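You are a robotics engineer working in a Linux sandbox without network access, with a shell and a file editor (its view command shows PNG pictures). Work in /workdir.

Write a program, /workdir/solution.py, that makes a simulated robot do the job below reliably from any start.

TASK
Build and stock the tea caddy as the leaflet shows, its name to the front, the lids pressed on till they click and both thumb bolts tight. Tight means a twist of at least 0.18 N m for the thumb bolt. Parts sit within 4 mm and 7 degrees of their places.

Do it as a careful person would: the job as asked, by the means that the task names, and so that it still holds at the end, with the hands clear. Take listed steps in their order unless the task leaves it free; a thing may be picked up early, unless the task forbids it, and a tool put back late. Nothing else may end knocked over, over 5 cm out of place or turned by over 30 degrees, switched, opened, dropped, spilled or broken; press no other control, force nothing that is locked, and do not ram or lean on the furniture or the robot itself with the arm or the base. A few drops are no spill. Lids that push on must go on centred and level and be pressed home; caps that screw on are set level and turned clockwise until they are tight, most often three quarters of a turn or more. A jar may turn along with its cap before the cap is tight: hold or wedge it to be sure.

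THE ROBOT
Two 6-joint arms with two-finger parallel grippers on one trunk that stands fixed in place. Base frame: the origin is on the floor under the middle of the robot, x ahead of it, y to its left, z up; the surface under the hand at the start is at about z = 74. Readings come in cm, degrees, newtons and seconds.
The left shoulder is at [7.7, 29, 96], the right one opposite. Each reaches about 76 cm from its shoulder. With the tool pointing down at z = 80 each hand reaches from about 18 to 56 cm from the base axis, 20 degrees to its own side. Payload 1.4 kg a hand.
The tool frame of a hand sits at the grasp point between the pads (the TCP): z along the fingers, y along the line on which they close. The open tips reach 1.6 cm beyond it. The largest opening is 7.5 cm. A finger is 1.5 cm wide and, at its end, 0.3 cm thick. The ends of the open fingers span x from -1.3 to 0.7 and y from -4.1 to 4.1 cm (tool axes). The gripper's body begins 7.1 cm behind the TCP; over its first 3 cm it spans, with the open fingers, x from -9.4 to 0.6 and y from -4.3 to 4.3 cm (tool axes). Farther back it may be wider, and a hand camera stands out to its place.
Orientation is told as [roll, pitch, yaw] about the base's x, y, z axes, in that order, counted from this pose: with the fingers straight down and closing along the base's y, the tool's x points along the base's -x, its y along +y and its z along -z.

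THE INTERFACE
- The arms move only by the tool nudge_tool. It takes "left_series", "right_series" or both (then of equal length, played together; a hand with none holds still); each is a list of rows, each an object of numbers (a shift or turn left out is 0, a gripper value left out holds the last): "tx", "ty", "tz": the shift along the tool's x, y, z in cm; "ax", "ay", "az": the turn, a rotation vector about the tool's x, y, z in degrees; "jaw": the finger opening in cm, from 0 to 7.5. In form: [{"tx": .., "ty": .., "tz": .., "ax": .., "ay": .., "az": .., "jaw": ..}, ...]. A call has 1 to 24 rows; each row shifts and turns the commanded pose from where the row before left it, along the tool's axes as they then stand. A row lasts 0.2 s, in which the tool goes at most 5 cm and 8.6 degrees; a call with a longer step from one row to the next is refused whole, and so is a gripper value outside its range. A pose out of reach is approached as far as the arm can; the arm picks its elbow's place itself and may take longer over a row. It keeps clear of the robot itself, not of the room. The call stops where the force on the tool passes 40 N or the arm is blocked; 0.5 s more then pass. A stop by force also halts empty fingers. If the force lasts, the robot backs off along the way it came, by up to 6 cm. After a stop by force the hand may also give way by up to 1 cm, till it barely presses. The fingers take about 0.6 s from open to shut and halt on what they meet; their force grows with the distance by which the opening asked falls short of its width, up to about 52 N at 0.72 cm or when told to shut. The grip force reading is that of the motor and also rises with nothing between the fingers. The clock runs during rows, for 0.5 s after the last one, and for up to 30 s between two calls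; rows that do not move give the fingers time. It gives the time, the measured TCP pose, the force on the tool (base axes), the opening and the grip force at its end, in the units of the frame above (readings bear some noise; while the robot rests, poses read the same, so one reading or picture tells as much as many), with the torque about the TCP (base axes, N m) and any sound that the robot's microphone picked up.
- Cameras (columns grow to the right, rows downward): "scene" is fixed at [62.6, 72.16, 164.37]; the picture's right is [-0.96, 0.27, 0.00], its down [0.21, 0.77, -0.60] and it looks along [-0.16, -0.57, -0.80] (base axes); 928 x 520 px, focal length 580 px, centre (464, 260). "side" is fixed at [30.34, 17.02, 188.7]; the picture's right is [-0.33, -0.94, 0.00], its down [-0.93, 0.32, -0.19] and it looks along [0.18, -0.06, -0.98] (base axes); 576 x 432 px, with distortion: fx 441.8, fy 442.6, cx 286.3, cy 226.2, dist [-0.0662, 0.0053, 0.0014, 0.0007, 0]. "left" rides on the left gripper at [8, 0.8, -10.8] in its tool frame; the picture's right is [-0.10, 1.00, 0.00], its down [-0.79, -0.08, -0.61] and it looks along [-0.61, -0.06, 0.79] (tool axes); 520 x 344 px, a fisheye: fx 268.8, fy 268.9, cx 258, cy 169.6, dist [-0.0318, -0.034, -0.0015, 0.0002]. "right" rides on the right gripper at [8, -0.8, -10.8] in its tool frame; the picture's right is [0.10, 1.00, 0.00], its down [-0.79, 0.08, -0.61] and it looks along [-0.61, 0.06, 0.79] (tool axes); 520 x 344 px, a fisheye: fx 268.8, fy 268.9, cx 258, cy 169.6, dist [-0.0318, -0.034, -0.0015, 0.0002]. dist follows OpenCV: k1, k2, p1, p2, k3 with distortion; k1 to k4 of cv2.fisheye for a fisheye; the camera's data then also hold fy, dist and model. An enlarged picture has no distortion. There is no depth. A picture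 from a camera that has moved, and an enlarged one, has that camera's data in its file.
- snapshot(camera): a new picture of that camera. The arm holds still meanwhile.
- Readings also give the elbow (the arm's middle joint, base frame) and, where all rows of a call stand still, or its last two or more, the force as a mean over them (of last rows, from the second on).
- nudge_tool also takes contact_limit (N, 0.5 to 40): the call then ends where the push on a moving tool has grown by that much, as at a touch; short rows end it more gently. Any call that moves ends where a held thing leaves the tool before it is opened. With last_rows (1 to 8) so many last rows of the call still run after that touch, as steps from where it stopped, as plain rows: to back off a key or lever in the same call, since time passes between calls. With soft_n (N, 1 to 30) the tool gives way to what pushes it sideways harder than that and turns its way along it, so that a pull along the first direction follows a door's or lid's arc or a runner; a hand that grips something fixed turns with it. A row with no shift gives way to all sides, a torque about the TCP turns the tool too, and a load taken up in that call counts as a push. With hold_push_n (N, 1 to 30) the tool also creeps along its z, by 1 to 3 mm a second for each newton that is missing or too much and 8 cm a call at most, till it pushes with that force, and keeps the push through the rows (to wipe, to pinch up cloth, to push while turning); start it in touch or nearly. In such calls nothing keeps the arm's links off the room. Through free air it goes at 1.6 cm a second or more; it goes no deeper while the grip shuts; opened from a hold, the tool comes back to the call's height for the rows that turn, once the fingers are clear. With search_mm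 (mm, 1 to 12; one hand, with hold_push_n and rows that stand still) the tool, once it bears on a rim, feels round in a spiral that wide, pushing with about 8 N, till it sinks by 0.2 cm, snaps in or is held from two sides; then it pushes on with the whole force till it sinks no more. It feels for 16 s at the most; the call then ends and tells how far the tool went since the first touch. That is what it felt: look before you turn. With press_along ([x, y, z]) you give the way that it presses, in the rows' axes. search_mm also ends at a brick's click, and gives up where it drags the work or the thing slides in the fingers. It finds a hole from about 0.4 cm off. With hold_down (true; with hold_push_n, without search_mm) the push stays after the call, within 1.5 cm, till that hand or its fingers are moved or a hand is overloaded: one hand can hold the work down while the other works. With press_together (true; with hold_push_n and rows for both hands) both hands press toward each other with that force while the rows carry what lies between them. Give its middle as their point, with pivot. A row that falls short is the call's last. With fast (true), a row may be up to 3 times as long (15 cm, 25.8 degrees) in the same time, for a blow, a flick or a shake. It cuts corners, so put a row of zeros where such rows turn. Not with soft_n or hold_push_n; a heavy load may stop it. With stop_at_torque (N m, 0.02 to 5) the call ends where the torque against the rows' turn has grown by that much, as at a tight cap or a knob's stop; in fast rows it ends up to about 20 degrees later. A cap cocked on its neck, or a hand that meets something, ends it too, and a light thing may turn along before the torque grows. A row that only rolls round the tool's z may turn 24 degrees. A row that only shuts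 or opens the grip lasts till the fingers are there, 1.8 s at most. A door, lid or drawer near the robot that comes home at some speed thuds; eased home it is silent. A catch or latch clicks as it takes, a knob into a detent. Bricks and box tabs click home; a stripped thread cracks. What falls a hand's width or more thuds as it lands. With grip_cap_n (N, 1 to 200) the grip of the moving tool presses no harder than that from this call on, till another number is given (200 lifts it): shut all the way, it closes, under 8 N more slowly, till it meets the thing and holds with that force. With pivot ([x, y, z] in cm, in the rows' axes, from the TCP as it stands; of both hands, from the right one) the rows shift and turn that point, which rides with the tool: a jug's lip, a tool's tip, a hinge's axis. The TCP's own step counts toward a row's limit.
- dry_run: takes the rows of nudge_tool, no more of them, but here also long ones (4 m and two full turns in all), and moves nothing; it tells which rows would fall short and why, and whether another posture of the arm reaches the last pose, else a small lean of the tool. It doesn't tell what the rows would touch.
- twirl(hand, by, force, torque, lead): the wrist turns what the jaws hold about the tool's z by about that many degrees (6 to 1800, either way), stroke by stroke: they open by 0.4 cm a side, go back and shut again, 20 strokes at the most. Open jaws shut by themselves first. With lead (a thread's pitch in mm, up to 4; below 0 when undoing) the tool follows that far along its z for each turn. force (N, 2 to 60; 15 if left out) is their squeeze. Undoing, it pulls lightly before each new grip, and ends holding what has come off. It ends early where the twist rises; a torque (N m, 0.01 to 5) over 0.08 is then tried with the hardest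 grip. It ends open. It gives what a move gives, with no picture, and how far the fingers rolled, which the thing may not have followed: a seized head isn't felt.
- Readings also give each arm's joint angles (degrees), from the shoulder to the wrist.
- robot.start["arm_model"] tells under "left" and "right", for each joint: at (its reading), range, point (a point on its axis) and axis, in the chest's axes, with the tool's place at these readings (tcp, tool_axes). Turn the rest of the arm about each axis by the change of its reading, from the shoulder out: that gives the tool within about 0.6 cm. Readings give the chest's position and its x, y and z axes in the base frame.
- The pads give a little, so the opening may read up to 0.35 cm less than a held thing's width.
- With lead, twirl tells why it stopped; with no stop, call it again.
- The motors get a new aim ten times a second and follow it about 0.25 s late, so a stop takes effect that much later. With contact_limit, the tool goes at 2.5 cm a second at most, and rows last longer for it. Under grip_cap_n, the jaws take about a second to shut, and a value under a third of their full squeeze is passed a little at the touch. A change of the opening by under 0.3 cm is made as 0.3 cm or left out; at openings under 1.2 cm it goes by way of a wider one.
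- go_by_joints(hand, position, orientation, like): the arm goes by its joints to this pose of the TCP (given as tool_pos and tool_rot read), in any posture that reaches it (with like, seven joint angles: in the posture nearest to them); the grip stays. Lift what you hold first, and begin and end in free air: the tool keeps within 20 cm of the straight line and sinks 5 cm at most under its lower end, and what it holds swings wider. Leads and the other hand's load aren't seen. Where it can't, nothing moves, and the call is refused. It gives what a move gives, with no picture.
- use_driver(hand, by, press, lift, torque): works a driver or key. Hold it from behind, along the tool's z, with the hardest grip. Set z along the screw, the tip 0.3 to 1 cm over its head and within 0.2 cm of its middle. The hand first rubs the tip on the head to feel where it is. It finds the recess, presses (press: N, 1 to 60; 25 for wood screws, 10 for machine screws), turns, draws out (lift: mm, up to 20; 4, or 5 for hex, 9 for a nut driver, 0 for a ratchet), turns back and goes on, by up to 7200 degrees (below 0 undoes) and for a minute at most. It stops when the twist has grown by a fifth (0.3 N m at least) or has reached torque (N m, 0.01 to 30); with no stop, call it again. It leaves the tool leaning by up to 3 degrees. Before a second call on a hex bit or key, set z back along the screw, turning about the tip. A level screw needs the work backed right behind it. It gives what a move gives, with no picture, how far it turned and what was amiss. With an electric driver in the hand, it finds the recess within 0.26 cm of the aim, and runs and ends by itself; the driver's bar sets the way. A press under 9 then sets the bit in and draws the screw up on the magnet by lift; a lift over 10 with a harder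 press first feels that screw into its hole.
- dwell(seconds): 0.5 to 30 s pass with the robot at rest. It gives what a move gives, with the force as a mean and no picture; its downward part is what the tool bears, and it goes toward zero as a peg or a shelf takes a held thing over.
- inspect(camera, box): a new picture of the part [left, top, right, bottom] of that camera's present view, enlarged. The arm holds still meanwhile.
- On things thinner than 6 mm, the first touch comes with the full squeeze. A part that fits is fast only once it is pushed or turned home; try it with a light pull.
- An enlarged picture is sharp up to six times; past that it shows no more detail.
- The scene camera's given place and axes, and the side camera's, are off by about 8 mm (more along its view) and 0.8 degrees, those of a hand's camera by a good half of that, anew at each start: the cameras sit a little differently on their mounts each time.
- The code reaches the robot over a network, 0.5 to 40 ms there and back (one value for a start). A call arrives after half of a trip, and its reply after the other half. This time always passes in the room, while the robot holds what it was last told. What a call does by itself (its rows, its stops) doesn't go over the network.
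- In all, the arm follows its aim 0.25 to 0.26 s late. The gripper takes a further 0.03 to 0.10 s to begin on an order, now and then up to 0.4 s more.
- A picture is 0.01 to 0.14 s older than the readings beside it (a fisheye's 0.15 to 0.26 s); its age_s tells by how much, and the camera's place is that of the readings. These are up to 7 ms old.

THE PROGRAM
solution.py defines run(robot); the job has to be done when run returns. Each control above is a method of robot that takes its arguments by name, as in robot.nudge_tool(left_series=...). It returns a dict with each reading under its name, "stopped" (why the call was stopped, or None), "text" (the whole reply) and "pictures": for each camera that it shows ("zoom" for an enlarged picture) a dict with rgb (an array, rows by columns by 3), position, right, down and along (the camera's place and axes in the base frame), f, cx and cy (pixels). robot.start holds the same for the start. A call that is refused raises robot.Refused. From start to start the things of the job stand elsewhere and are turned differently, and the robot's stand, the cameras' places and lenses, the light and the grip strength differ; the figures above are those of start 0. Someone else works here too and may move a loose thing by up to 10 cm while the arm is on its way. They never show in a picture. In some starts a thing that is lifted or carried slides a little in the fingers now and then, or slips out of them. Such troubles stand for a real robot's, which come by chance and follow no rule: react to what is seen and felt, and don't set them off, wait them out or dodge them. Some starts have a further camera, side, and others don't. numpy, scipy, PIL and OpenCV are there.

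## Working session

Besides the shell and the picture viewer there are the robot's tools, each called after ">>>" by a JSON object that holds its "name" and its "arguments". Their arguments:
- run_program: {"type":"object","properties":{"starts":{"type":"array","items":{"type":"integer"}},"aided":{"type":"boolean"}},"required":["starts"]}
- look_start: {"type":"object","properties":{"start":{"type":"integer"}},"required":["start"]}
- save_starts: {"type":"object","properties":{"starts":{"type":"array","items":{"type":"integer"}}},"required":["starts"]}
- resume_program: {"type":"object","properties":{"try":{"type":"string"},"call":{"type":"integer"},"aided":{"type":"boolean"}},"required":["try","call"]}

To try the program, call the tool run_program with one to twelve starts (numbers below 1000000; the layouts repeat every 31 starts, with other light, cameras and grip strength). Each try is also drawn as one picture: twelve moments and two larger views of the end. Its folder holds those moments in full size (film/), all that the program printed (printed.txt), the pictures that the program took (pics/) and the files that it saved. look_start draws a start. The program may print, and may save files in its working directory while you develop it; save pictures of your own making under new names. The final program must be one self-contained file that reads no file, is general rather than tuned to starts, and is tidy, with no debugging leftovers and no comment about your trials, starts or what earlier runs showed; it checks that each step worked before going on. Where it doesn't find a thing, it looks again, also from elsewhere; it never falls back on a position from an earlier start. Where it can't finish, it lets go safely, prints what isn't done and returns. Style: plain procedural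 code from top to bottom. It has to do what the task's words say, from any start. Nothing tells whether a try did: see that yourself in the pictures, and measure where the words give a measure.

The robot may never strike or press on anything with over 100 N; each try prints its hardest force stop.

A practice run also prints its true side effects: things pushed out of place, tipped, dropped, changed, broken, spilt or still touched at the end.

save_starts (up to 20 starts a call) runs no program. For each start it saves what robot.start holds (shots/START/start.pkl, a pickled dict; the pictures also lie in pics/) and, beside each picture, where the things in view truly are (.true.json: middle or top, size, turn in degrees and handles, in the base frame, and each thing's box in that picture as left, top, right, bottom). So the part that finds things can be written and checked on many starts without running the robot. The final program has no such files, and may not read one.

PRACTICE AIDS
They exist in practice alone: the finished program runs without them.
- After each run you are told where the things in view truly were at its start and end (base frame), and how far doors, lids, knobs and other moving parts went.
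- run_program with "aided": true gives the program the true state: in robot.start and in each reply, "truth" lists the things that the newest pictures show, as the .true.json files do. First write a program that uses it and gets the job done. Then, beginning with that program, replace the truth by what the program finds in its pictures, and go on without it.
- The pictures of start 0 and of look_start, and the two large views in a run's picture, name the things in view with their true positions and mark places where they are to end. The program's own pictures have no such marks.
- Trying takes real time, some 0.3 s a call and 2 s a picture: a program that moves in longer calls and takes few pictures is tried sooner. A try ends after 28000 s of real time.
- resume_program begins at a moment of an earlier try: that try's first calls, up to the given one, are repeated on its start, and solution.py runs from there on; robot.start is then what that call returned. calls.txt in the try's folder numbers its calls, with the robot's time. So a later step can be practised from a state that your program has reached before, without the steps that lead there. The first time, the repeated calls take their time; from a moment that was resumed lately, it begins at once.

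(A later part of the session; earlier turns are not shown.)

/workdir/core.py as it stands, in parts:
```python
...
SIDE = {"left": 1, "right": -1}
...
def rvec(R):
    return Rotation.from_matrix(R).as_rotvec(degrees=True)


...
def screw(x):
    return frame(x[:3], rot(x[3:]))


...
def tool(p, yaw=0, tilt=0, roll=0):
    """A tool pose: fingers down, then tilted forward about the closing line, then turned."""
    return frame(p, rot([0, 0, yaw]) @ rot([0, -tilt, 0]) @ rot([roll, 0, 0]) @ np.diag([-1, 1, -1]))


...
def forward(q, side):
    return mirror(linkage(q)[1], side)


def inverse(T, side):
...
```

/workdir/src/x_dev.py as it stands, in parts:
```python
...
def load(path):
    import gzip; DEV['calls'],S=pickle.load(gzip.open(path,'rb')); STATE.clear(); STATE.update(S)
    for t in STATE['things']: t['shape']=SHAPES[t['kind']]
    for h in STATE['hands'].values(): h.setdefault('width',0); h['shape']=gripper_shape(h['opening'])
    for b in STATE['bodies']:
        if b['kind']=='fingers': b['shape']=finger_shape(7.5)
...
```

```bash
cd /workdir && sed -n 450,560p runs/031_start3/log.txt | cut -c1-260
```

```text
570/780 PLAN lid 1.2 right [60. 35.  0.] [-0.   -0.    2.41] direct 1s
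571/788   drive l 22  True dq [-49.93 -64.05  53.11  23.86 -33.38 -75.66] eq [ 0.64  0.71 -0.09 -0.28  0.98  0.53] e [ 0.15  0.14 -0.33] F [-0. -0. -2.] o 7.46
574/796   drive r 33  True dq [ 87.12  68.51 -49.14 -46.07  31.52  75.38] eq [ 0.15 -0.81  1.56 -0.96 -0.    0.14] e [-0.22 -0.1   0.02] F [-2. -3.  0.] o 4.22
575/796 look#119 lid 0.83  ri0.83/43 d [ 0.   -0.01  0.    0.    0.   -0.  ] at [-19.8  -15.41   0.    -0.     0.    96.27] 
576/798   drive r 6  True dq [-0.15  4.44  3.31 -7.58 -0.33 -0.11] eq [ 0.01  0.02  0.58 -0.45  0.09 -0.09] e [-0.05 -0.15 -0.29] F [-2. -4.  1.] o 4.22
577/798 look#120 lid 0.82  ri0.82/55 d [0.03 0.02 0.   0.   0.   0.  ] at [-19.88 -15.38   0.    -0.     0.    96.2 ] 
578/800   drive r 1  True dq [-0.2   0.5  -0.3  -0.25 -0.21 -0.09] eq [ 0.03  0.12 -0.38  0.14 -0.36 -0.13] e [-0.05  0.15  0.07] F [-2. -2.  0.] o 4.22
579/801   drive r 1  True dq [-0.02 -0.12  0.36 -0.13  0.38  0.14] eq [ 0.06 -0.07 -0.04 -0.22  0.   -0.02] e [0.01 0.14 0.13] F [ 2.  3. -1.] o 4.22
580/802   drive r 3  True dq [-0.03  1.81  0.74 -2.22  0.02  0.04] eq [ 0.1   0.05 -0.28  0.41 -0.06  0.  ] e [-0.11  0.03  0.03] F [-1. -0.  1.] o 4.22
582/804   drive r 3  True dq [-0.02 -1.54 -0.63  2.17 -0.01 -0.02] eq [-0.01  0.26  0.35 -0.21  0.11 -0.02] e [-0.05 -0.2  -0.43] F [-1. -0. -2.] o 1.66
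583/804 look#121 lid 0.43 x2 ri0.43/51 d [ 0.03  0.09  0.15  0.47 -0.06 -0.  ] at [-19.79 -15.56   0.96  -0.02   0.07  96.15] 
584/811   drive r 23  True dq [-25.64 -13.38   2.46  11.3   -2.22  -3.93] eq [ 0.05 -0.11 -0.21  0.4  -0.13 -0.05] e [-0.   -0.06  0.26] F [ 1.  1. -0.] o 1.66
587/811 look#122 lid 0.43 x2 ri0.45/43 le0.38/63 sc0.47/83 d [-0.02 -0.02  0.05 -0.01  0.3  -0.  ] at [-2.81  2.98 11.22  0.16  0.43 75.46] 
588/811   register ['right'] False 0.00 of 0
588/811 look#123 green tea 0.89  ri0.89/280 d [-0.01  0.02 -0.   -0.23 -0.07 -0.  ] at [-2.82  3.08  1.2  -0.23 -0.07 30.  ] true [-2.83  3.02  1.2 ] yaw 18 tilt 0
589/815   drive r 3  True dq [ 0.17  1.67  2.   -3.61  0.6   0.21] eq [ 0.03  0.33 -0.37  0.53  0.03 -0.01] e [-0.07 -0.04 -0.18] F [0. 0. 1.] o 1.66
590/816   drive r 1  True dq [-0.   -0.35  0.41 -0.55 -0.   -0.  ] eq [-0.08  0.32 -0.06 -0.17 -0.09 -0.04] e [ 0.06 -0.03 -0.24] F [2. 1. 0.] o 1.66
591/817   drive r 1  True dq [ 0.09 -0.33  0.06  0.17  0.1   0.04] eq [ 0.03  0.09 -0.03 -0.08  0.1  -0.01] e [ 0.03  0.02 -0.05] F [ 1.  2. -1.] o 1.66
594/817 look#124 lid 0.49 x2 ri0.53/44 le0.46/61 sc0.48/86 d [ 0.01  0.01 -0.02  0.13  0.14 -0.  ] at [-2.79  3.29  8.85 -0.08  0.23 74.96] 
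595/821   drive r 1  True dq [ 0.2  -0.63  0.73 -0.24  0.17  0.09] eq [-0.1   0.08 -0.22  0.34  0.22  0.15] e [ 0.05 -0.15 -0.  ] F [ 3.  1. -0.] o 1.66
596/822   drive r 1  True dq [ 0.1  -0.08  0.23 -0.35 -0.22 -0.15] eq [ 0.01 -0.01  0.11  0.13 -0.05 -0.08] e [-0.1  -0.04 -0.08] F [ 2.  2. -0.] o 1.66
597/823   drive r 1  True dq [-0.02  0.01 -0.11 -0.13  0.05  0.08] eq [-0.05 -0.02  0.05 -0.09 -0.16 -0.03] e [0.01 0.   0.  ] F [-4. -2. -1.] o 1.66
600/823 look#125 lid 0.46 x2 ri0.56/44 le0.37/61 sc0.49/85 d [ 0.    0.   -0.01  0.14  0.01  0.  ] at [-2.79  3.13  9.1   0.27  0.13 75.02] 
601/827   drive r 3 T True dq [ 0.16  0.75  1.13 -1.75  0.31  0.01] eq [-0.05 -0.33 -0.17 -0.18  0.04  0.04] e [0.2  0.08 0.44] F [-0.  0.  3.] o 1.66
602/827   TEXT nudge_tool the right tool went since the first touch: [-0.02, 0.03, -0.02]
602/844   press 8 {'search_mm': 4} [-0.1   0.16 -0.62] [-4.9, -2.5, 8.4]
605/844 look#126 lid 0.82  ri0.75/25 le0.78/35 sc0.87/65 d [-0.04 -0.08 -0.   -1.14  0.9  -0.02] at [-3.2   3.2   8.1   1.73 -0.77 75.28] 
606/847   drive r 1 T True dq [-0.07  1.16 -1.82  2.52  0.43 -0.06] eq [ 0.13 -0.33  0.12 -0.76 -0.23  0.11] e [0.12 0.33 0.36] F [-6. -4. 11.] o 1.66
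607/849   press 10 {} [-0.    0.02 -0.01] [-6.9, -4.1, 11.2]
608/850   press 18 {} [ 0.03 -0.   -0.09] [-6.9, -3.8, 14.6]
609/850   TEXT nudge_tool heard: snap
609/852   press 28 {} [ 0.14  0.1  -0.21] [-10.5, -6.9, 23.7]
613/858   drive r 4  False dq [-0.15 -3.47  0.99 -0.87 -0.24  0.06] eq [-0.11  1.65 -0.35  3.19 -0.12 -0.13] e [-1.03 -0.82 -2.11] F [3. 3. 0.] o 2.36
613/858   drive r 5  False dq [-0.07 -4.84 -2.33 10.28 -0.97 -0.02] eq [-0.11  1.6  -0.31  3.18 -0.1  -0.13] e [-1.03 -0.82 -2.11] F [3. 3. 0.] o 2.36
613/858   drive r 4  False dq [-0.03 -2.66 -2.54  5.21 -0.02 -0.02] eq [-0.11  1.56 -0.29  3.17 -0.09 -0.13] e [-1.03 -0.82 -2.11] F [3. 3. 0.] o 2.36
614/858 look#127 lid 0.12 x2 ri0.12/32 d [-0.03  0.03  0.01 -0.   -0.01 -0.  ] at [-2.85  3.06  8.02 -0.   -0.04 75.  ] 
614/858 PLAN lid 1.0 left [-36.  30.   0.] [-0.  -0.   2.4] direct 1s
617/868   drive r 2  True dq [-1.11 -0.54  3.77 -2.83 -1.63 -0.7 ] eq [ 0.25  0.04 -0.23  0.48  0.66  0.06] e [-0.16 -0.02  0.02] F [1. 0. 1.] o 7.5
617/868   drive r 28  True dq [-61.44 -63.01  36.    58.65 -28.64 -71.38] eq [ 0.36 -0.06 -0.03  0.3   0.78  0.2 ] e [-0.16 -0.02  0.02] F [1. 0. 1.] o 7.5
619/874   drive l 23  True dq [ 54.51  58.18 -52.57 -26.2   28.01  66.44] eq [ 0.2   0.13  1.13 -0.75 -0.09  0.  ] e [-0.25 -0.06 -0.68] F [-3.  1. -0.] o 4.16
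620/874 look#128 lid 0.93  le0.93/338 d [ 0.05  0.07 -0.02  0.15  0.5   0.  ] at [-2.9   3.11  8.    0.18  0.47 75.  ] 
621/876   drive l 5  True dq [-0.14  1.28  7.67 -8.96  0.1   0.02] eq [-0.09  0.08 -0.06  0.28 -0.04  0.03] e [-0.07  0.11 -0.09] F [-0.  0. -0.] o 4.16
622/876 look#129 lid 0.76  le0.83/412 d [ 0.01  0.   -0.03 -0.02 -0.    0.  ] at [-2.91  3.12  7.97  0.19  0.48 75.  ] 
623/878   drive l 1  True dq [-0.16  0.03  0.82 -1.16  0.1  -0.08] eq [ 0.04 -0.13 -0.51  0.53 -0.04  0.08] e [ 0.01 -0.07  0.33] F [0. 0. 0.] o 4.16
624/879   drive l 1  True dq [-0.04  0.13  0.5  -0.53  0.03 -0.08] eq [ 0.24  0.33 -0.15  0.22 -0.05  0.15] e [-0.19 -0.18 -0.25] F [-1.  1.  1.] o 4.16
625/880   drive l 3  True dq [-0.22  0.55  2.49 -3.44  0.05 -0.14] eq [-0.   -0.11  0.34 -0.31 -0.1  -0.04] e [-0.03  0.   -0.05] F [ 1. -1.  2.] o 4.16
627/883   drive l 4  True dq [-0.02 -1.09 -3.    4.09 -0.01 -0.02] eq [ 0.01  0.66  0.34 -0.39 -0.14 -0.02] e [-0.12  0.03 -0.75] F [-0.  0. -2.] o 1.64
628/883 look#130 lid 0.61 x2 le0.61/45 d [-0.01 -0.    0.03  0.72  2.81  0.01] at [-2.86  2.92  9.28  0.68  4.15 74.88] 
630/887   drive l 1  True dq [-0.1  -0.38 -0.73 -0.07 -0.27 -0.19] eq [-0.22  0.22 -0.29  0.41 -0.37 -0.2 ] e [ 0.01  0.13 -0.09] F [ 0.  1. -3.] o 1.64
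630/887   drive l 9  True dq [-0.04 -4.97  6.74 -5.95  0.04  0.14] eq [-0.2   0.33 -0.44  0.51 -0.43 -0.24] e [ 0.01  0.13 -0.09] F [ 0.  1. -3.] o 1.64
633/887 look#131 lid 0.49 x2 le0.34/48 ri0.50/52 sc0.56/82 d [ 0.04 -0.    0.17 -0.51 -3.44 -0.01] at [-2.93  2.92 10.73 -0.55 -2.75 74.66] 
634/887 look#132 green tea 0.40 x2 le0.79/399 d [-0.02  0.01 -0.01 -0.07 -0.28 -0.  ] at [-2.86  3.08  1.25 -0.02 -0.2  30.  ] true [-2.93  3.01  4.  ] yaw 9 tilt 3
638/887   find tray True [50.38  0.  ] [50.28  0.03]
639/895   drive l 9  True dq [ 0.22  3.51 -7.28  6.84  0.56  0.23] eq [ 0.06 -0.28 -0.31  0.38  0.12  0.04] e [ 0.05 -0.    0.41] F [-3.  1. -2.] o 1.64
642/895 look#133 lid 0.51 x2 le0.40/50 ri0.54/57 sc0.56/88 d [-0.1   0.04 -0.12  0.22 -0.04  0.  ] at [-3.06  3.12 11.18  0.46 -0.31 75.27] 
643/895 look#134 green tea 0.42 x2 le0.81/332 d [-0.01  0.06  0.02 -0.78  0.06  0.  ] at [-2.87  3.13  1.28 -0.72  0.15 30.  ] true [-3.03  3.    4.4 ] yaw 9 tilt 1
647/895   find tray True [50.3  -0.04] [50.3  -0.05]
648/902   drive l 9  True dq [ 0.08  0.61 -0.45  0.16 -0.44  0.01] eq [-0.04 -0.29 -0.1   0.22 -0.08 -0.07] e [0.01 0.01 0.3 ] F [-3.  1. -2.] o 1.64
651/902 look#135 lid 0.51 x2 le0.39/48 ri0.53/56 sc0.56/86 d [-0.01  0.01  0.    0.04 -0.03 -0.  ] at [-2.91  3.09 11.16  0.19 -0.17 75.07] 
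652/902 look#136 green tea 0.55 x2 le0.83/329 d [ 0.01  0.03  0.03 -0.4   0.38  0.  ] at [-2.84  3.12  1.3  -0.32  0.48 30.  ] true [-2.93  3.01  4.3 ] yaw 9 tilt 0
653/907   drive l 3  True dq [ 0.02  2.06  0.8  -2.13 -0.18  0.  ] eq [-0.04 -0.36  0.4  -0.17  0.06  0.21] e [-0.04  0.06  0.12] F [-3.  1. -0.] o 1.64
654/908   drive l 1  True dq [ 0.04  0.38 -0.45  0.19 -0.05 -0.2 ] eq [-0.07  0.05 -0.15  0.17  0.11 -0.1 ] e [0.05 0.1  0.01] F [-4.  1. -1.] o 1.64
655/909   drive l 1  True dq [ 0.07 -0.05  0.14 -0.17 -0.11  0.11] eq [-0.09 -0.02 -0.07  0.07 -0.02  0.05] e [0.05 0.07 0.05] F [ 2. -1. -1.] o 1.64
656/910   drive l 1  True dq [ 0.09  0.03  0.07 -0.07  0.02 -0.05] eq [ 0.09 -0.01 -0.11  0.09  0.17  0.04] e [-0.   -0.05  0.06] F [ 1.  0. -1.] o 1.64
659/910 look#137 lid 0.54 x2 le0.54/47 ri0.48/54 sc0.57/84 d [-0.01 -0.   -0.01 -0.04 -0.11  0.  ] at [-2.77  3.19  9.11  0.08  0.6  74.82] 
660/914   drive l 4 T True dq [ 0.04  0.35  1.81 -2.23  0.17  0.16] eq [-0.12  0.03 -0.48  0.61 -0.01 -0.05] e [0.03 0.1  0.16] F [ 1. -0. -0.] o 1.64
661/915   drive l 2 T True dq [ 0.11  0.23  0.92 -1.3  -0.    0.05] eq [-0.02 -0.15 -0.49  0.68 -0.01 -0.05] e [0.   0.02 0.32] F [0. 0. 2.] o 1.64
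662/917   press 10 {} [-0.02 -0.05 -0.09] [-1.8, 0.3, 8.2]
663/919   press 18 {} [ 0.03 -0.04 -0.11] [-3.4, 1.9, 13.7]
664/920   press 28 {} [ 0.04 -0.06 -0.1 ] [-7.9, 5.2, 20.1]
667/924   drive l 2  True dq [-0.02 -0.74 -3.25  4.2   0.   -0.2 ] eq [ 0.01  1.13  1.08 -1.82 -0.06 -0.18] e [-0.   -0.01 -1.41] F [-3.  2. -1.] o 1.64
667/924   drive l 3  True dq [-0.03 -0.86 -3.28  4.35 -0.   -0.21] eq [ 0.01  1.14  1.08 -1.82 -0.06 -0.18] e [-0.   -0.01 -1.41] F [-3.  2. -1.] o 1.64
667/924   drive l 3  True dq [-0.02 -1.17 -3.01  4.19 -0.01 -0.02] eq [ 0.01  1.14  1.07 -1.81 -0.06 -0.18] e [-0.   -0.01 -1.41] F [-3.  2. -1.] o 1.64
670/924 look#138 lid 0.82  le0.82/29 ri0.89/33 sc0.78/54 d [-0.05  0.    0.01  0.25  1.21 -0.01] at [-2.67  3.23  8.49  0.31  1.07 74.94] 
671/927   drive l 1  True dq [-0.15 -1.23  1.01 -0.31 -0.16 -0.  ] eq [ 0.01  1.23 -0.45  0.17  0.07 -0.05] e [-0.06  0.06 -0.9 ] F [ 1. -2. -1.] o 1.64
672/928   drive l 1  True dq [-0.01 -1.22  0.43 -0.16 -0.07  0.05] eq [ 0.08  1.14 -0.38  0.08  0.05 -0.07] e [-0.08 -0.01 -0.85] F [ 2. -1. -2.] o 1.64
673/929   drive l 1  True dq [-0.08 -1.14  0.38 -0.08 -0.05  0.08] eq [-0.04  0.66  0.06 -0.09  0.07  0.  ] e [-0.07  0.11 -0.63] F [ 3. -2.  0.] o 1.64
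674/930   drive l 1  True dq [ 0.04 -0.65 -0.08  0.1  -0.08  0.  ] eq [ 0.07  0.51 -0.26  0.28  0.07  0.01] e [-0.09  0.   -0.36] F [-1.  1. -3.] o 1.64
675/931   drive l 1  True dq [-0.07 -0.5   0.24 -0.27 -0.08 -0.01] eq [ 0.1   0.17  0.02  0.04  0.11 -0.05] e [-0.07 -0.02 -0.17] F [ 3. -1. -1.] o 1.64
678/931 look#139 lid 0.55 x2 le0.56/46 ri0.50/54 sc0.57/85 d [-0.01  0.    0.   -0.01  0.04 -0.  ] at [-2.72  3.04  8.89  0.27  0.88 74.82] 
679/934   drive l 1  True dq [-0.12 -0.29  0.16 -0.22 -0.02  0.08] eq [-0.02  0.01  0.25  0.09  0.04 -0.03] e [-0.12  0.11 -0.16] F [ 2. -1. -1.] o 1.64
680/935   drive l 1  True dq [ 0.02  0.   -0.27 -0.08 -0.05  0.03] eq [ 0.06  0.04  0.11  0.19  0.04 -0.05] e [-0.14  0.03 -0.13] F [ 2. -1. -1.] o 1.64
681/936   drive l 1  True dq [-0.06 -0.04 -0.12 -0.18 -0.04  0.05] eq [ 0.11  0.    0.18 -0.04 -0.   -0.09] e [-0.11 -0.05 -0.1 ] F [-1. -0. -3.] o 1.64
682/937   drive l 1  True dq [-0.11  0.   -0.19  0.05  0.    0.09] eq [-0.05 -0.04  0.28 -0.21  0.01 -0.05] e [-0.01  0.07 -0.1 ] F [-1. -0. -2.] o 1.64
683/938   drive l 1  True dq [ 0.05  0.04 -0.29  0.22 -0.01  0.05] eq [ 0.03 -0.08  0.32 -0.2  -0.   -0.07] e [-0.06  0.01 -0.08] F [ 2. -1. -2.] o 1.64
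686/938 look#140 lid 0.54 x2 le0.50/47 ri0.50/53 sc0.58/86 d [-0.    0.   -0.   -0.02  0.03 -0.  ] at [-2.7   3.08  9.    0.18  0.65 74.83] 
687/942   drive l 4 T True dq [-0.12  0.52  1.29 -1.92 -0.02  0.07] eq [-0.01 -0.39  0.38 -0.29  0.12  0.  ] e [0.02 0.05 0.2 ] F [ 0. -0.  0.] o 1.64
688/944   drive l 2 T True dq [ 0.02  0.7  -0.   -0.37 -0.13  0.01] eq [ 0.09 -0.38  0.11  0.06 -0.11 -0.09] e [-0.06 -0.09  0.28] F [-2.  1.  1.] o 1.64
689/945   press 10 {} [ 0.03  0.   -0.09] [-0.7, 0.7, 8.9]
690/947   press 18 {} [-0.02 -0.04 -0.08] [-3.2, 1.7, 13.4]
691/949   press 28 {} [ 0.04 -0.02 -0.14] [-8.4, 5.2, 21.0]
694/952   drive l 2  False dq [ 0.02 -1.39 -2.04  3.24  0.09  0.03] eq [-0.04  1.36  1.27 -1.73 -0.05 -0.08] e [-0.13  0.14 -1.73] F [-2.  0. -2.] o 1.64
694/952   drive l 3  False dq [ 0.01 -1.3  -2.53  3.85  0.    0.01] eq [-0.04  1.37  1.24 -1.72 -0.05 -0.08] e [-0.13  0.14 -1.73] F [-2.  0. -2.] o 1.64
694/952   drive l 3  False dq [-0.02 -1.35 -2.85  4.21 -0.01 -0.02] eq [-0.04  1.38  1.23 -1.71 -0.05 -0.08] e [-0.13  0.14 -1.73] F [-2.  0. -2.] o 1.64
697/952 look#141 lid 0.83  le0.78/27 ri0.98/21 sc0.79/54 d [-0.07  0.02  0.02  0.51  1.87 -0.02] at [-2.76  2.98  8.18  0.41  1.79 74.9 ] 
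699/956   drive l 1  True dq [ 0.02 -1.19  0.15  0.16 -0.01 -0.01] eq [ 0.08  0.53  0.33 -0.19  0.1   0.02] e [-0.19  0.06 -0.65] F [ 2. -1. -1.] o 1.64
699/956   drive l 1  True dq [-0.15 -1.51  1.02 -0.8  -0.12  0.04] eq [ 0.08  0.55  0.29 -0.16  0.09  0.02] e [-0.19  0.06 -0.65] F [ 2. -1. -1.] o 1.64
700/957   drive l 1  True dq [-0.08 -0.51 -0.36  0.2  -0.1  -0.01] eq [-0.05  0.11  0.21 -0.14 -0.05  0.01] e [-0.04  0.07 -0.2 ] F [-0.  0. -2.] o 1.64
701/958   drive l 1  True dq [ 0.05 -0.1  -0.22  0.15  0.05 -0.  ] eq [-0.02 -0.09  0.01  0.15 -0.04  0.04] e [-0.04  0.03  0.05] F [ 0. -0. -2.] o 1.64
704/958 look#142 lid 0.54 x2 le0.51/47 ri0.50/54 sc0.58/85 d [-0.    0.   -0.02 -0.1  -0.23  0.  ] at [-2.71  3.08  9.09  0.1   0.48 74.88] 
705/962   drive l 4 T True dq [-0.09  0.8   0.93 -1.66  0.02  0.03] eq [-0.15 -0.42  0.54 -0.18 -0.09 -0.14] e [-0.04  0.18  0.11] F [-0. -0. -1.] o 1.64
706/963   drive l 2 T True dq [ 0.16  0.74 -0.17 -0.49  0.09  0.15] eq [ 0.03 -0.42  0.29 -0.06 -0.05 -0.07] e [-0.05 -0.01  0.23] F [-0.  0.  1.] o 1.64
707/965   press 10 {} [ 0.01 -0.03 -0.09] [-1.4, 1.7, 8.6]
708/967   press 18 {} [ 0.   -0.03 -0.04] [-3.5, 1.9, 12.9]
709/969   press 28 {} [ 0.02 -0.13 -0.16] [-9.0, 4.5, 20.0]
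712/973   drive l 3  False dq [ 0.02 -1.25 -2.52  3.79 -0.04 -0.07] eq [ 0.02  1.35  1.3  -1.77  0.03  0.06] e [-0.17  0.11 -1.72] F [-2.  1. -1.] o 1.64
712/973   drive l 3  False dq [-0.03 -1.17 -2.96  4.35 -0.06 -0.12] eq [ 0.02  1.36  1.28 -1.75  0.03  0.06] e [-0.17  0.11 -1.72] F [-2.  1. -1.] o 1.64
712/973   drive l 3  False dq [-0.02 -1.48 -2.76  4.25 -0.01 -0.02] eq [ 0.02  1.37  1.27 -1.75  0.03  0.06] e [-0.17  0.11 -1.72] F [-2.  1. -1.] o 1.64
715/973 look#143 lid 0.82  le0.72/25 ri0.99/24 sc0.79/54 d [-0.06  0.02  0.02  0.52  1.82 -0.01] at [-2.79  2.98  8.19  0.22  2.16 75.19] 
717/976   drive l 2  True dq [-0.   -1.14  0.07 -0.02  0.06  0.11] eq [ 0.08  0.72 -0.35  0.3   0.15 -0.03] e [-0.07  0.02 -0.5 ] F [ 2. -1. -1.] o 1.64
717/976   drive l 1  True dq [-0.05 -1.76  1.62 -1.46 -0.01 -0.26] eq [ 0.08  0.76 -0.42  0.35  0.14 -0.01] e [-0.07  0.02 -0.5 ] F [ 2. -1. -1.] o 1.64
```

```bash
cd /workdir && cat stats_ins.py; python3 stats_ins.py 'short divider' 026 028 031 | cut -c1-220; sed -n 419,449p runs/031_start3/log.txt | cut -c1-220 | tail -14
```

```text
import sys,glob,re
kind=sys.argv[1]
for f in sorted(sum([glob.glob(f'runs/{p}*/log.txt') for p in sys.argv[2:]],[])):
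    for blk in re.split(r'(?=\n\d+/\d+ PLAN )',open(f).read()):
        L=blk.strip().split('\n')
        if 'PLAN '+kind not in L[0]: continue
        out=[]
        for l in L[1:]:
            if ' press ' in l: out.append('P%s'%re.findall(r'\[(.*?)\]',l)[0].split()[-1])
            elif 'drive' in l and ' T ' in l: out.append('T%s/%s'%(re.findall(r' e \[(.*?)\]',l)[0].split()[-1],re.findall(r' F \[(.*?)\]',l)[0].split()[-1]))
            elif 'look#' in l and kind in l:
                a=[float(x) for x in re.findall(r' at \[(.*?)\]',l)[0].split()]
                out.append('L' if not out or not any(o[0]=='T' for o in out) else 'L(%.1f,%.0f)'%(a[2],a[4]))
            elif 'MARK' in l: out.append('OK'); break
        print(f[5:-8],' '.join(L[0].split()[2+len(kind.split()):][:5]),' '.join(out)[:170])
026_start2 1.4 right [ 0. 25. L L L L L L L T0.16/1. T0.48/3. L(1.2,-0) OK
026_start2 1.1 right [-0. 15. -0.] L L L L L L T-0.04/1. T0.46/4. L(1.2,-0) OK
026_start2 1.0 right [ 0. 10. L L L L L L T0.64/2. P-2.48 L(1.2,-0) T0.36/5. L(1.2,0) OK
026_start4 1.6 left [-10. 30. 0.] L L L L L L T-0.03/2. T0.57/8. L(1.2,0) OK
026_start4 1.9 left [-10. 35. -0.] L L L L L T0.9/10. P-2.21 L(1.5,-1) T0.57/12. L(1.2,-0) OK
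026_start4 1.5 right [-10. 25. -0.] L L L L L T0.8/5. P-0.65 L(3.5,5) T0.63/5. L(1.2,-0) OK
026_start7 1.2 right [ 9. 20. L L L L L L T0.81/3. P-2.33 L(1.5,1) T0.53/7. L(1.2,0) OK
026_start7 0.9 right [ 9. 10. L L L L L L L T0.4/1. T0.59/5. L(1.2,0) OK
026_start7 1.5 right [ 9. 10. L L L L L T0.32/9. T0.69/12. L(-0.0,-0)
026_start7 1.1 right [-0. 10. -0.] L L L L L T0.57/1. P-2.54 L(1.4,-1) T0.33/13. L(1.2,0) OK
026_start9 2.0 left [ 2. 35. L L L L L L T0.51/4. P-2.54 L(1.2,-1) T0.4/15. L(1.2,-0) OK
026_start9 1.6 right [ 2. 20. L L L L L T0.16/1. T0.44/4. L(1.2,-0) OK
026_start9 1.1 right [ 2. 10. L L L L L T0.06/0. T0.4/3. L(1.2,0) OK
028_start0 4.0 right [ 0. 30. L L L L L T0.6/4. P-2.02 L(1.8,4) T0.46/3. L(1.2,-0)
028_start0 1.2 left [ 3. 20. L L L L L L T0.73/4. P-1.65 L(2.4,4) T0.53/4. L(1.2,0) OK
028_start0 2.0 right [-0. 40. -0.] L L L L L L T-0.18/1. T0.44/4. L(1.2,-0) OK
028_start0 1.6 right [-0. 30. 0.] L L L L L T0.62/3. P-2.71 L(1.2,0) T0.34/13. L(1.2,-0) OK
028_start1 1.1 left [ 2. 10. L L L L L T0.99/6. P-2.25 L(1.7,-2) T0.74/10. L(1.2,-0) OK
028_start1 1.4 left [ 1. 20. L
028_start1 1.8 left [ 1. 35. L
028_start1 2.1 left [ 1. 30. L
028_start1 2.5 left [ 1. 30. L
028_start1 2.8 left [ 1. 30. L
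028_start1 3.0 left [ 1. 15. L
028_start1 3.3 left [ 1. 35. L
028_start1 3.7 left [ 1. 40. L OK
028_start5 1.4 right [13. 25. 0.] L L L L L T0.34/0. T0.69/4. L(1.2,-0) OK
028_start5 1.0 right [12. 10. 0.] L L L L L T-0.07/2. T0.5/3. L(1.2,-0) OK
028_start5 0.9 right [12. 10. 0.] L L L L L T0.08/0. T0.42/4. L(1.2,-0) OK
031_start0 4.0 right [ 0. 30. L L L L L L L T0.05/1. T0.53/4. L(1.2,-0)
031_start0 1.2 left [ 3. 20. L L L L L T0.72/4. P-2.44 L(1.4,0) T0.49/6. L(1.2,-0) OK
031_start0 2.0 right [-1. 40. 2.] L L L L L T0.82/2. P-1.82 L(2.8,14) T0.31/6. L(1.2,-0) OK
031_start0 1.6 right [-1. 30. 1.] L L L L L T0.73/2. P-1.61 L(2.6,8) T1.4/4. L(5.3,7) L(4.0,-0) L(4.1,0) L(4.1,-1) L(6.9,7) L(3.4,-1) L(4.1,-1) L(4.1,-0) L(4.1,-0) L(4.1,0) L(4.1,-0) L(4.1,-0) L(4.3,-2) L
031_start1 1.1 left [ 1. 15. L L L L L L L T1.03/6. P-1.26 L(3.0,10) T0.52/5. L(1.2,0) OK
031_start1 1.4 left [ 0. 20. L L L L L T-0.03/1. T0.6/7. L(1.2,-0) OK
031_start1 1.7 left [ 1. 30. L L L L L T0.65/6. P-1.25 L(3.0,9) T0.51/6. L(1.2,-0) OK
031_start10 1.7 left [-3. 35. 0.] L L L L L T0.43/4. P-1.13 L(2.7,7) T0.42/5. L(1.2,-0) OK
031_start10 4.5 right [-5. 30. 3.] L
031_start10 inf 2s OK
031_start3 1.4 right [ 6. 25. L L L L L L L T0.75/2. P-2.48 L(1.4,1) T0.41/2. L(1.2,-0) OK
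031_start3 1.0 right [ 4. 15. L L L L L T0.74/4. P-2.58 L(1.2,-0) T0.36/5. L(1.2,0) OK
031_start3 1.2 right [ 4. 15. L
031_start3 1.2 right [ 4. 20. L
031_start3 2.0 right [ 5. 35. L L L L L T0.74/3. P-1.65 L(2.8,12) T1.38/9. L(5.6,10) L(4.4,0) T-0.01/1. T0.54/6. L(1.2,-0) OK
556/762 look#116 lid 0.59 x2 le0.76/39 ri0.49/55 sc0.57/88 d [ 0.01  0.   -0.    0.04 -0.08 -0.  ] at [-8.49  2.96  9.   -0.27  0.21 74.9 ] 
557/765   drive l 1  True dq [-0.1   0.   -0.05  0.    0.35 -0.14] eq [ 0.03  0.1  -0.09  0.07  0.09 -0.02] e [-0.01  0.   -0.04] F [-0.  0. -0.] o 1.64
560/765 look#117 lid 0.57 x2 le0.78/39 ri0.49/55 sc0.53/89 d [-0.    0.    0.    0.04 -0.01 -0.  ] at [-8.63  3.01  8.99  0.16  0.22 74.94] 
561/769   drive l 4 T True dq [-0.09  0.26  1.86 -2.2  -0.05 -0.01] eq [ 0.04  0.02 -0.26  0.22  0.08  0.05] e [ 0.01 -0.01  0.1 ] F [0. 0. 2.] o 1.64
562/770   drive l 2 T True dq [-0.02  0.19  0.78 -0.94 -0.08 -0.04] eq [ 0.13 -0.35 -0.39  0.59 -0.01  0.05] e [-0.05 -0.11  0.46] F [ 2. -0.  5.] o 1.64
563/772   press 10 {} [ 0.02  0.02 -0.07] [0.5, 0.5, 8.2]
564/774   press 18 {} [ 0.05  0.01 -0.1 ] [-1.1, 0.4, 12.8]
565/774   TEXT nudge_tool heard: snap
565/775   press 28 {} [-0.05 -0.03 -0.22] [-4.7, 2.3, 20.1]
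569/780   drive l 3  True dq [ 0.05 -1.27 -2.18  2.98  0.14  0.03] eq [-0.06  1.35 -0.72  0.14 -0.06 -0.02] e [ 0.06  0.04 -0.84] F [-3.  2. -1.] o 2.44
569/780   drive l 3  True dq [ 0.01 -1.01 -4.86  5.98  0.06 -0.08] eq [-0.04  1.42 -0.84  0.21 -0.07 -0.01] e [ 0.06  0.04 -0.84] F [-3.  2. -1.] o 2.44
569/780   drive l 4  True dq [-0.03 -1.01 -5.23  6.24 -0.01 -0.03] eq [-0.04  1.43 -0.85  0.22 -0.07 -0.01] e [ 0.06  0.04 -0.84] F [-3.  2. -1.] o 2.44
570/780 look#118 lid 0.74  le0.74/44 d [ 0.03 -0.03 -0.   -0.06  0.03  0.  ] at [-8.65  3.07  7.97  0.02  0.19 75.  ] 
570/780 MARK 12 real 1612
```

```bash
cd /workdir && cat recs.py; cat mock.py | head -80
```

```text
import pickle,sys,numpy as np
f=open(sys.argv[1]+'/rec.pkl','rb'); a,b=int(sys.argv[2]),int(sys.argv[3])
while True:
    try: op=pickle.load(f)
    except EOFError: break
    if a<=op.get('calls',-1)+1<=b:
        for n,c,r in op['replies']:
            side=[k[:-7] for k in op['kw'] if k.endswith('_series')]
            if side:
                s=side[0]; rows=op['kw'][s+'_series']; print(op['calls']+1,n,s,r['time'],r[s+'_tool_pos'],r[s+'_tool_rot'],r[s+'_opening'],r[s+'_ft_force'],r['stopped'],len(rows),[[round(x.get(k,0),1) for k in('tx','ty','tz')] for x in rows[:9]])
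            if len(sys.argv)>4 and r.get('truth'):
                L=r['truth']; L=L.get('things',L) if isinstance(L,dict) else L
                print('   ',op['calls']+1,[{k:v for k,v in t.items() if k!='box'} for t in L if sys.argv[4] in t['name']])
"""Control-flow smoke test: ideal arms, no vision."""
import sys,os,time,pickle
exec(open('/workdir/core.py').read())
def look(hand,thing,*a,**k): return .9
def take_view(*a,**k): return None
def lies_as_believed(*a): return True
def survey(*a,**k): return True
FRICTION=FRICTION*0
def search(v):
    for t in STATE['things']: t['lost']=False
exec(open('/workdir/src/x_dev.py').read().split("def look(hand,thing")[0]+"def drive(hand,path"+open('/workdir/src/x_dev.py').read().split("def drive(hand,path")[1].split("def packed")[0])
class Mock:
    def __init__(s): s.T={k:h['on']['read'].copy() for k,h in STATE['hands'].items()}; s.o={k:7.5 for k in SIDE}; s.t=0; s.turn=0; s.text=''; s.stop=None
    def reply(s):
        r=dict(time=s.t,text=s.text,stopped=s.stop,pictures={})
        for k in SIDE:
            y,t,ro=tool_angles(s.T[k]); r.update({k+'_tool_pos':s.T[k][:3,3].tolist(),k+'_tool_rot':[ro,-t,y],k+'_opening':s.o[k],k+'_ft_force':[0,0,0],k+'_ft_torque':[0,0,.3*(s.turn>700 and s.o[k]<3)]})
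        return r
    def nudge_tool(s,**k):
        DEV['calls']+=1; s.text=''; s.stop=None; s.t+=.5
        for side in SIDE:
            rows=k.get(side+'_series',[]); assert len(rows)<=24; f=3 if k.get('fast') else 1
            for row in rows:
                x=np.array([row.get(n,0) for n in('tx','ty','tz','ax','ay','az')]); assert norm(x[:3])<=5*f and norm(x[3:])<=8.6*f,x
                s.T[side]=s.T[side]@screw(x); s.t+=.2
                if 'stop_at_torque' in k:
                    s.turn+=abs(x[5])
                    if s.turn>700: s.stop='torque'; break
                if 'jaw' in row:
                    h=STATE['hands'][side]; p=carry(h['T'],PAD); near=[t for t in known() if t['kind'] in GRIPS and (np.abs(np.clip(q:=carry(inv(t['T']),p),t['shape']['low'],t['shape']['high'])-q)<.85).all()]
                    w=[h['width'] for t in near if h['width']<s.o[side]+.1]
                    s.o[side]=max([row['jaw']]+w[-1:])
            if rows and 'hold_push_n' in k: s.text='heard: snap'
        return s.reply()
def start(s):
    STATE.clear(); STATE.update(pickle.load(open(f'/workdir/tmp/S{s}.pkl','rb'))); STATE['heard']=''
    for t in STATE['things']: t.update(shape=SHAPES[t['kind']],sunk=HOLDERS[t['kind']][2] if t['kind'] in HOLDERS else 0,lost=False,done=False)
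    for h in STATE['hands'].values(): h.update(parked=None,adrift=True,aim=h['on']['read'],holds=None,width=0)
    for h in STATE['hands'].values(): h['shape']=gripper_shape(7.5)
    m=STATE['robot']=Mock(); DEV.update(log=open(f'/workdir/tmp/mock{s}.txt','w'),calls=0); STATE['reply']=m.reply()
    STATE['front']=min(corners_of(t)[:,0].min() for t in known()); tray=things_of('tray')[0]
    if tray['T'][1,0]>0: put(tray,tray['T']@spin(180),None,sliding(.1,.1))
    return m
if __name__=='__main__':
  for s in sys.argv[1:]:
    m=start(s); t0=time.time(); seats=all_seats()
    r=[fill(seat,seats) for seat in seats]
    for n in (18,19): m.turn=0; r.append(tighten(seats[n]))
    print(s,''.join('.X'[not x] for x in r),DEV['calls'],'%.0f'%m.t,'real %.0f'%(time.time()-t0),flush=True)
```

```bash
cd /workdir && cat > t38.py <<'EOF'
import pickle,sys,glob
exec(open('/workdir/core.py').read())
np.set_printoptions(precision=2,suppress=True,linewidth=190)
def pose(r,s):
    ro,p,y=r[s+'_tool_rot']; return tool(r[s+'_tool_pos'],y,-p,ro)
def jac(q,s):
    T=forward(q,s); J=[]
    for a in np.eye(6):
        U=forward(q+.01*a,s); J.append(np.r_[(U[:3,3]-T[:3,3])/100/np.radians(.01),rvec(U[:3,:3]@T[:3,:3].T)/.01])
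    return np.array(J)
D=[]
for run in sys.argv[1:]:
    f=open(run+'/rec.pkl','rb'); last=None; seq=[]
    while True:
        try: op=pickle.load(f)
        except EOFError: break
        for n,c,r in op.get('replies',[]):
            if n!='nudge_tool': continue
            s=[k[:-7] for k in op['kw'] if k.endswith('_series')][0]
            r={k:v for k,v in r.items() if k not in('pictures','truth')}
            seq.append((op['calls']+1,s,op['kw'],last,r)); last=r
    D.append((run,seq))
pickle.dump(D,open('tmp/seq.pkl','wb'))
EOF
OMP_NUM_THREADS=1 python3 t38.py runs/031_start{0,1,3,10} runs/028_start{0,1,5} runs/026_start{2,4,7,9}
cat > t39.py <<'EOF'
import pickle,sys,glob
exec(open('/workdir/t38.py').read().split('D=[]')[0])
D=pickle.load(open('tmp/seq.pkl','rb'))
def tau(r,s):
    q=inverse(pose(r,s),s); return q,jac(q,s)@np.r_[r[s+'_ft_force'],r[s+'_ft_torque']]
for run,seq in D:
  for side in SIDE:
    X,Y=[],[]
    for n,s,kw,a,b in seq:
        rows=kw[s+'_series']
        if s!=side or a is None or len(kw)>1 or len(rows)>4 or b['stopped'] or any('jaw' in r for r in rows): continue
        T=pose(a,s)
        for r in rows: T=T@screw(np.array([r.get(k,0) for k in('tx','ty','tz','ax','ay','az')]))
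        qa,ta=tau(a,s); qb,tb=tau(b,s)
        if qa[2]<28: continue
        X.append(tb-ta); Y.append(inverse(T,s)-qb)
    X,Y=np.array(X),np.array(Y)
    if len(X)<20: continue
    k=(X*Y).sum(0)/(X*X).sum(0)
    print(run,side,len(X),'deg/Nm',k,'rms Y',Y.std(0),'res',(Y-k*X).std(0),'mad',np.median(abs(Y-k*X),axis=0))
EOF
OMP_NUM_THREADS=1 python3 t39.py
```

```text
Traceback (most recent call last):
  File "/workdir/t38.py", line 19, in <module>
    s=[k[:-7] for k in op['kw'] if k.endswith('_series')][0]
      ~~~~~~~~~~~~~~~~~~~~~~~~~~~~~~~~~~~~~~~~~~~~~~~~~~~^^^
IndexError: list index out of range
Traceback (most recent call last):
  File "/workdir/t39.py", line 3, in <module>
    D=pickle.load(open('tmp/seq.pkl','rb'))
                  ~~~~^^^^^^^^^^^^^^^^^^^^
FileNotFoundError: [Errno 2] No such file or directory: 'tmp/seq.pkl'
```

```bash
cd /workdir && python3 - <<'EOF'
s=open('t38.py').read()
s=s.replace("            s=[k[:-7]","            if op['name']!='call': last=None; continue\n            s=[k[:-7]")
open('t38.py','w').write(s)
EOF
OMP_NUM_THREADS=1 python3 t38.py runs/031_start{0,1,3,10} runs/028_start{0,1,5} runs/026_start{2,4,7,9}; OMP_NUM_THREADS=1 python3 t39.py
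```

```text
runs/031_start0 right 32 deg/Nm [-0.26 -0.33 -0.81  0.34  0.1   1.15] rms Y [0.21 1.03 1.53 0.96 0.48 0.35] res [0.18 1.01 1.36 0.93 0.48 0.33] mad [0.12 0.62 0.53 0.42 0.25 0.23]
runs/031_start1 left 222 deg/Nm [-0.09 -0.37 -0.52  0.17 -0.01 -1.68] rms Y [0.17 0.95 0.67 0.66 0.33 0.38] res [0.16 0.92 0.51 0.65 0.33 0.35] mad [0.11 0.43 0.31 0.3  0.17 0.18]
runs/031_start1 right 43 deg/Nm [-0.19 -0.04 -0.42  0.4  -0.    0.32] rms Y [0.15 0.9  0.69 0.53 0.36 0.26] res [0.13 0.9  0.54 0.44 0.36 0.26] mad [0.09 0.45 0.38 0.31 0.22 0.13]
runs/031_start3 left 186 deg/Nm [-0.04 -0.39 -0.73 -0.11 -0.56 -0.86] rms Y [0.14 0.93 1.   1.4  0.35 0.26] res [0.14 0.76 0.7  1.4  0.34 0.26] mad [0.08 0.4  0.39 0.56 0.22 0.14]
runs/031_start3 right 95 deg/Nm [-0.17 -0.42 -0.42  0.04 -0.39 -1.09] rms Y [0.2  0.95 0.59 0.51 0.39 0.29] res [0.19 0.91 0.49 0.51 0.38 0.27] mad [0.13 0.36 0.36 0.31 0.26 0.2 ]
runs/028_start0 left 42 deg/Nm [-0.04 -0.58 -0.54 -0.07  0.01 -0.02] rms Y [0.16 0.87 0.71 0.44 0.3  0.3 ] res [0.16 0.81 0.55 0.44 0.3  0.3 ] mad [0.08 0.41 0.34 0.32 0.21 0.25]
runs/028_start0 right 45 deg/Nm [-0.1  -0.64 -0.36 -0.15  0.42 -0.55] rms Y [0.16 0.8  0.55 0.64 0.33 0.3 ] res [0.16 0.71 0.51 0.64 0.33 0.29] mad [0.11 0.36 0.31 0.31 0.24 0.19]
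runs/028_start1 left 25 deg/Nm [-0.18 -0.52 -0.47  0.22  1.22 -2.03] rms Y [0.17 0.95 0.54 0.63 0.32 0.29] res [0.16 0.84 0.39 0.62 0.29 0.25] mad [0.13 0.54 0.24 0.29 0.13 0.13]
runs/028_start5 right 49 deg/Nm [-0.07 -0.19 -0.47  0.07  0.15 -0.38] rms Y [0.17 0.82 0.59 0.4  0.39 0.31] res [0.16 0.82 0.48 0.4  0.39 0.31] mad [0.14 0.61 0.26 0.3  0.29 0.2 ]
runs/026_start2 left 85 deg/Nm [-0.14 -0.09 -0.67  0.37 -0.04  0.4 ] rms Y [0.21 1.   1.08 0.92 0.34 0.31] res [0.2  1.   0.72 0.87 0.34 0.3 ] mad [0.13 0.73 0.36 0.25 0.27 0.22]
runs/026_start2 right 59 deg/Nm [ 0.08  0.34 -0.39  0.05 -1.4  -0.84] rms Y [0.2  0.84 0.68 0.79 0.56 0.37] res [0.2  0.82 0.55 0.79 0.5  0.35] mad [0.15 0.4  0.44 0.39 0.24 0.25]
runs/026_start4 left 195 deg/Nm [-0.06 -0.39 -0.49  0.1  -0.17 -2.87] rms Y [0.15 0.87 0.61 0.51 0.36 0.43] res [0.15 0.84 0.48 0.51 0.36 0.34] mad [0.12 0.39 0.33 0.31 0.26 0.24]
runs/026_start4 right 62 deg/Nm [-0.11  0.21 -0.41  0.17 -0.95 -0.04] rms Y [0.16 1.   0.73 0.61 0.34 0.26] res [0.15 0.99 0.56 0.59 0.33 0.26] mad [0.1  0.58 0.39 0.34 0.23 0.16]
runs/026_start7 left 62 deg/Nm [-0.14  0.03 -0.58  0.2  -0.79 -0.06] rms Y [0.19 1.01 0.65 0.48 0.33 0.28] res [0.19 1.01 0.48 0.47 0.31 0.28] mad [0.14 0.72 0.3  0.27 0.25 0.23]
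runs/026_start7 right 137 deg/Nm [-0.12 -0.35 -0.35  0.16 -1.19 -0.78] rms Y [0.21 1.22 1.34 0.97 0.5  0.33] res [0.2  1.17 1.29 0.96 0.47 0.32] mad [0.16 0.44 0.46 0.34 0.24 0.2 ]
runs/026_start9 right 171 deg/Nm [-0.12 -0.37 -0.42  0.02 -1.19 -1.06] rms Y [0.2  0.98 0.65 0.89 0.56 0.37] res [0.19 0.88 0.49 0.89 0.52 0.35] mad [0.11 0.52 0.27 0.44 0.27 0.22]
```

```bash
cd /workdir && grep -n "PLAN\|MARK" runs/031_start0/log.txt | cut -c1-150; python3 stats_ins.py 'long divider' 02 031 | cut -c1-200;  python3 stats_ins.py 'bar' 02 031 | cut -c1-200; python3 stats_ins.py 'post' 02 031 | cut -c1-200; python3 stats_ins.py 'bolt' 02 031 | cut -c1-200; python3 stats_ins.py 'lid' 026 028 031 | cut -c1-200
```

```text
7:16/40 MARK survey real 81
12:22/46 MARK name real 98
13:22/46 PLAN long divider 1.4 left [-91.  20.   0.] [-0.   -0.    2.15] direct 1s
34:54/86 MARK 0 real 184
35:54/86 PLAN short divider 4.0 right [ 0. 30. -0.] [2.6 0.  2.2] [53.96  5.04 75.2 ] 7s
73:97/148 PLAN short divider 1.2 left [ 3. 20.  0.] [2.6  0.   2.15] direct 1s
103:134/201 MARK 1 real 452
104:134/201 PLAN short divider 2.0 right [-1. 40.  2.] [2.6  0.   2.22] direct 1s
136:173/252 MARK 2 real 574
137:173/252 PLAN short divider 1.6 right [-1. 30.  1.] [ 2.6 -0.   2.2] direct 0s
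323:423/504 MARK 3 real 1262
025_start2 1.0 left [-86. 10. 0.] L L L L L L L T-1.92/8. T0.31/8. L(1.2,-0)
025_start2 1.2 left [-95. 15. 0.] 
025_start2 1.3 right [85. 25. -0.] L
025_start2 1.7 left [-95. 11. 0.] 
025_start2 1.9 right [85. 9. 0.] L L
025_start2 2.0 left [-94. 36. -4.] 
025_start2 2.1 right [81. 39. 4.] 
025_start2 2.2 left [-96. 11. -4.] OK
025_start4 0.9 left [-99. 10. 0.] L L L L L T0.04/1. T0.33/3. L(1.0,1) OK
025_start6 0.7 right [80. 10. 0.] L L L L L L L T0.43/4. T0.54/3. L(1.1,-0) OK
025_start7 0.7 left [-88. 10. 0.] L L L L L T0.13/0. T0.36/2. L(1.1,-0)
025_start7 0.9 left [-87. 10. -7.] L L L L L L L T-0.19/1. T0.67/6. L(1.0,-0) OK
026_start2 1.0 left [-86. 10. -0.] L L L L L L T0.5/0. P-2.46 L(1.3,-1) T0.43/14. L(1.3,-0) OK
026_start4 0.9 left [-99. 10. 0.] L L L L L T0.12/1. T0.28/2. L(1.1,-0) OK
026_start7 0.8 left [-87. 10. 0.] L L L L L L L T-0.06/0. T0.52/6. L(1.2,-0) OK
026_start9 0.8 left [-90. 10. 0.] L L L L L L T-0.08/1. T0.49/3. L(1.2,-0) OK
028_start0 1.4 left [-91. 20. 0.] L L L L L L T0.06/2. T0.38/2. L(1.2,0) OK
028_start1 1.0 left [-86. 10. 0.] L L L L L L L T0.07/0. T0.51/3. L(1.2,-0) OK
028_start5 0.8 left [-85. 10. -0.] L L L L L T-0.03/-0. T0.49/4. L(1.1,-0) OK
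029_start3 1.2 right [91. 20. 0.] L L L
031_start0 1.4 left [-91. 20. 0.] L L L L L T0.1/0. T0.35/4. L(1.2,0) OK
031_start1 1.0 left [-86. 10. 0.] L L L L L L T-0.03/0. T0.55/4. L(1.2,-0) OK
031_start10 1.0 left [-96. 10. 0.] L L L L L L L T-0.01/0. T0.37/4. L(1.1,0) OK
031_start3 1.2 right [91. 20. 0.] L L L L L T0.47/2. P-1.17 L(2.5,-7) T0.36/4. L(1.1,0) OK
026_start4 1.4 left [-89. 10. -6.] L L L L L T0.15/0. T0.46/4. L(11.8,-0) OK
031_start1 1.9 left [-95. -0. 0.] L L L L L T0.07/3. T0.49/2. L(11.9,-0) OK
026_start4 2.0 right [ 4. 10. L L L L L T0.05/1. T0.35/5. L(0.0,0)
026_start4 0.7 left [-90. 15. 0.] L L L L L L T0.12/0. T0.32/4. L(2.8,-0) OK
026_start4 0.9 right [ 4. 15. L L L L L T0.81/6. P-0.11 L(4.0,1) L(4.5,1) L(4.2,-0) L(4.0,-0) L(4.4,0) T-0.22/1. T0.39/2. L(2.8,-0) OK
029_start0 2.6 right [-17. 10. 0.] L L L OK
029_start0 2.6 right [-12. 10. -0.] L L L L L T-0.01/0. T0.33/4. L(0.0,0)
029_start0 1.6 left [-88. 40. -0.] L L L L L T0.66/7. P-0.9 L(2.9,0) T0.38/6. L(2.8,-0) OK
031_start1 1.9 right [-10. 10. -0.] L L L L L T-0.06/2. T0.31/4. L(0.0,0)
031_start1 0.6 left [-91. 10. 0.] L L L L L T-0.02/0. T0.39/3. L(2.8,0) OK
031_start1 1.2 right [-11. 25. -0.] L L L L L T-0.17/0. T0.44/5. L(2.8,0) OK
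026_start4 3.5 right [ 4. 35. L L L L L L T0.05/1. T0.36/5. L(2.3,-0)
026_start4 1.1 left [-30. 30. 0.] L L L L L T0.17/0. T0.51/7. L(2.3,-0) OK
026_start4 1.2 right [ 4. 35. L L L L L T0.19/0. T0.4/4. L(2.3,-0) OK
031_start1 2.6 left [-40. 66. -0.] L L L L L L T1.07/3. P-9.18 L(4.9,0) T0.38/3. L(2.2,0) OK
031_start1 1.3 right [ 5. 40. L L L L L L T0.94/2. P-7.62 L(6.2,-0) T0.78/8. L(15.0,0) L(14.3,0) L(14.4,-0) L(13.9,0) T0./0. T0.43/4. L(2.4,0) OK
026_start4 0.5 left [30. 10. 0.] L L L L L T0.22/0. T0.46/4. P-0.06 P-0.05 P-0.21 L(8.0,0) OK
026_start4 0.9 left [60. 10. 0.] L L L L L T0.12/0. T0.42/3. P-0.05 P-0.07 P-0.2 L(8.0,0) OK
026_start4 1.0 left [45. 10. -0.] L L L L L L L T-0.61/7. L(9.1,4) L(9.0,-0) L(9.2,-0) T0.54/2. P-0.15 L(8.4,-4) L(9.3,-1) L(9.1,0) L(9.1,0) T0.05/5. T0.42/6. P-0.02 P-0.1 P-0.18 L(8.0,-0) OK
031_start1 0.4 left [30. 10. 0.] L L L L L T0.09/1. T0.46/4. P-0.08 P-0.1 P-0.19 L(8.0,0) OK
031_start1 0.5 left [15. 10. 0.] L L L L L T0.2/3. T0.58/4. P-0.09 P-0.07 P-0.1 L(8.7,-1) L(9.2,-1) L(9.1,-0) T0.08/3. T0.47/4. P-0.07 P-0.11 P-0.14 L(8.0,-0) OK
031_start1 0.7 left [75. 10. -0.] L L L L L T0.12/4. T0.5/6. P-0.02 P-0.12 P-0.18 L(8.0,-0) OK
031_start3 1.0 left [ 0. 20. L L L L L L T0.1/2. T0.46/5. P-0.07 P-0.1 P-0.22 L(8.0,0) OK
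031_start3 1.2 right [60. 35. 0.] L L L L L L T0.44/3. P-0.62 L(8.1,-1) T0.36/11. P-0.01 P-0.09 P-0.21 L(8.0,-0)
031_start3 1.0 left [-36. 30. 0.] L L L L L L L T0.16/-0. T0.32/2. P-0.09 P-0.11 P-0.1 L(8.5,1) L(8.9,1) L(9.0,1) T0.2/0. T0.28/1. P-0.09 P-0.08 P-0.14 L(8.2,2) L(9.1,0) T0.11/-1. T0.23/1. P-0.09 P-0.
```

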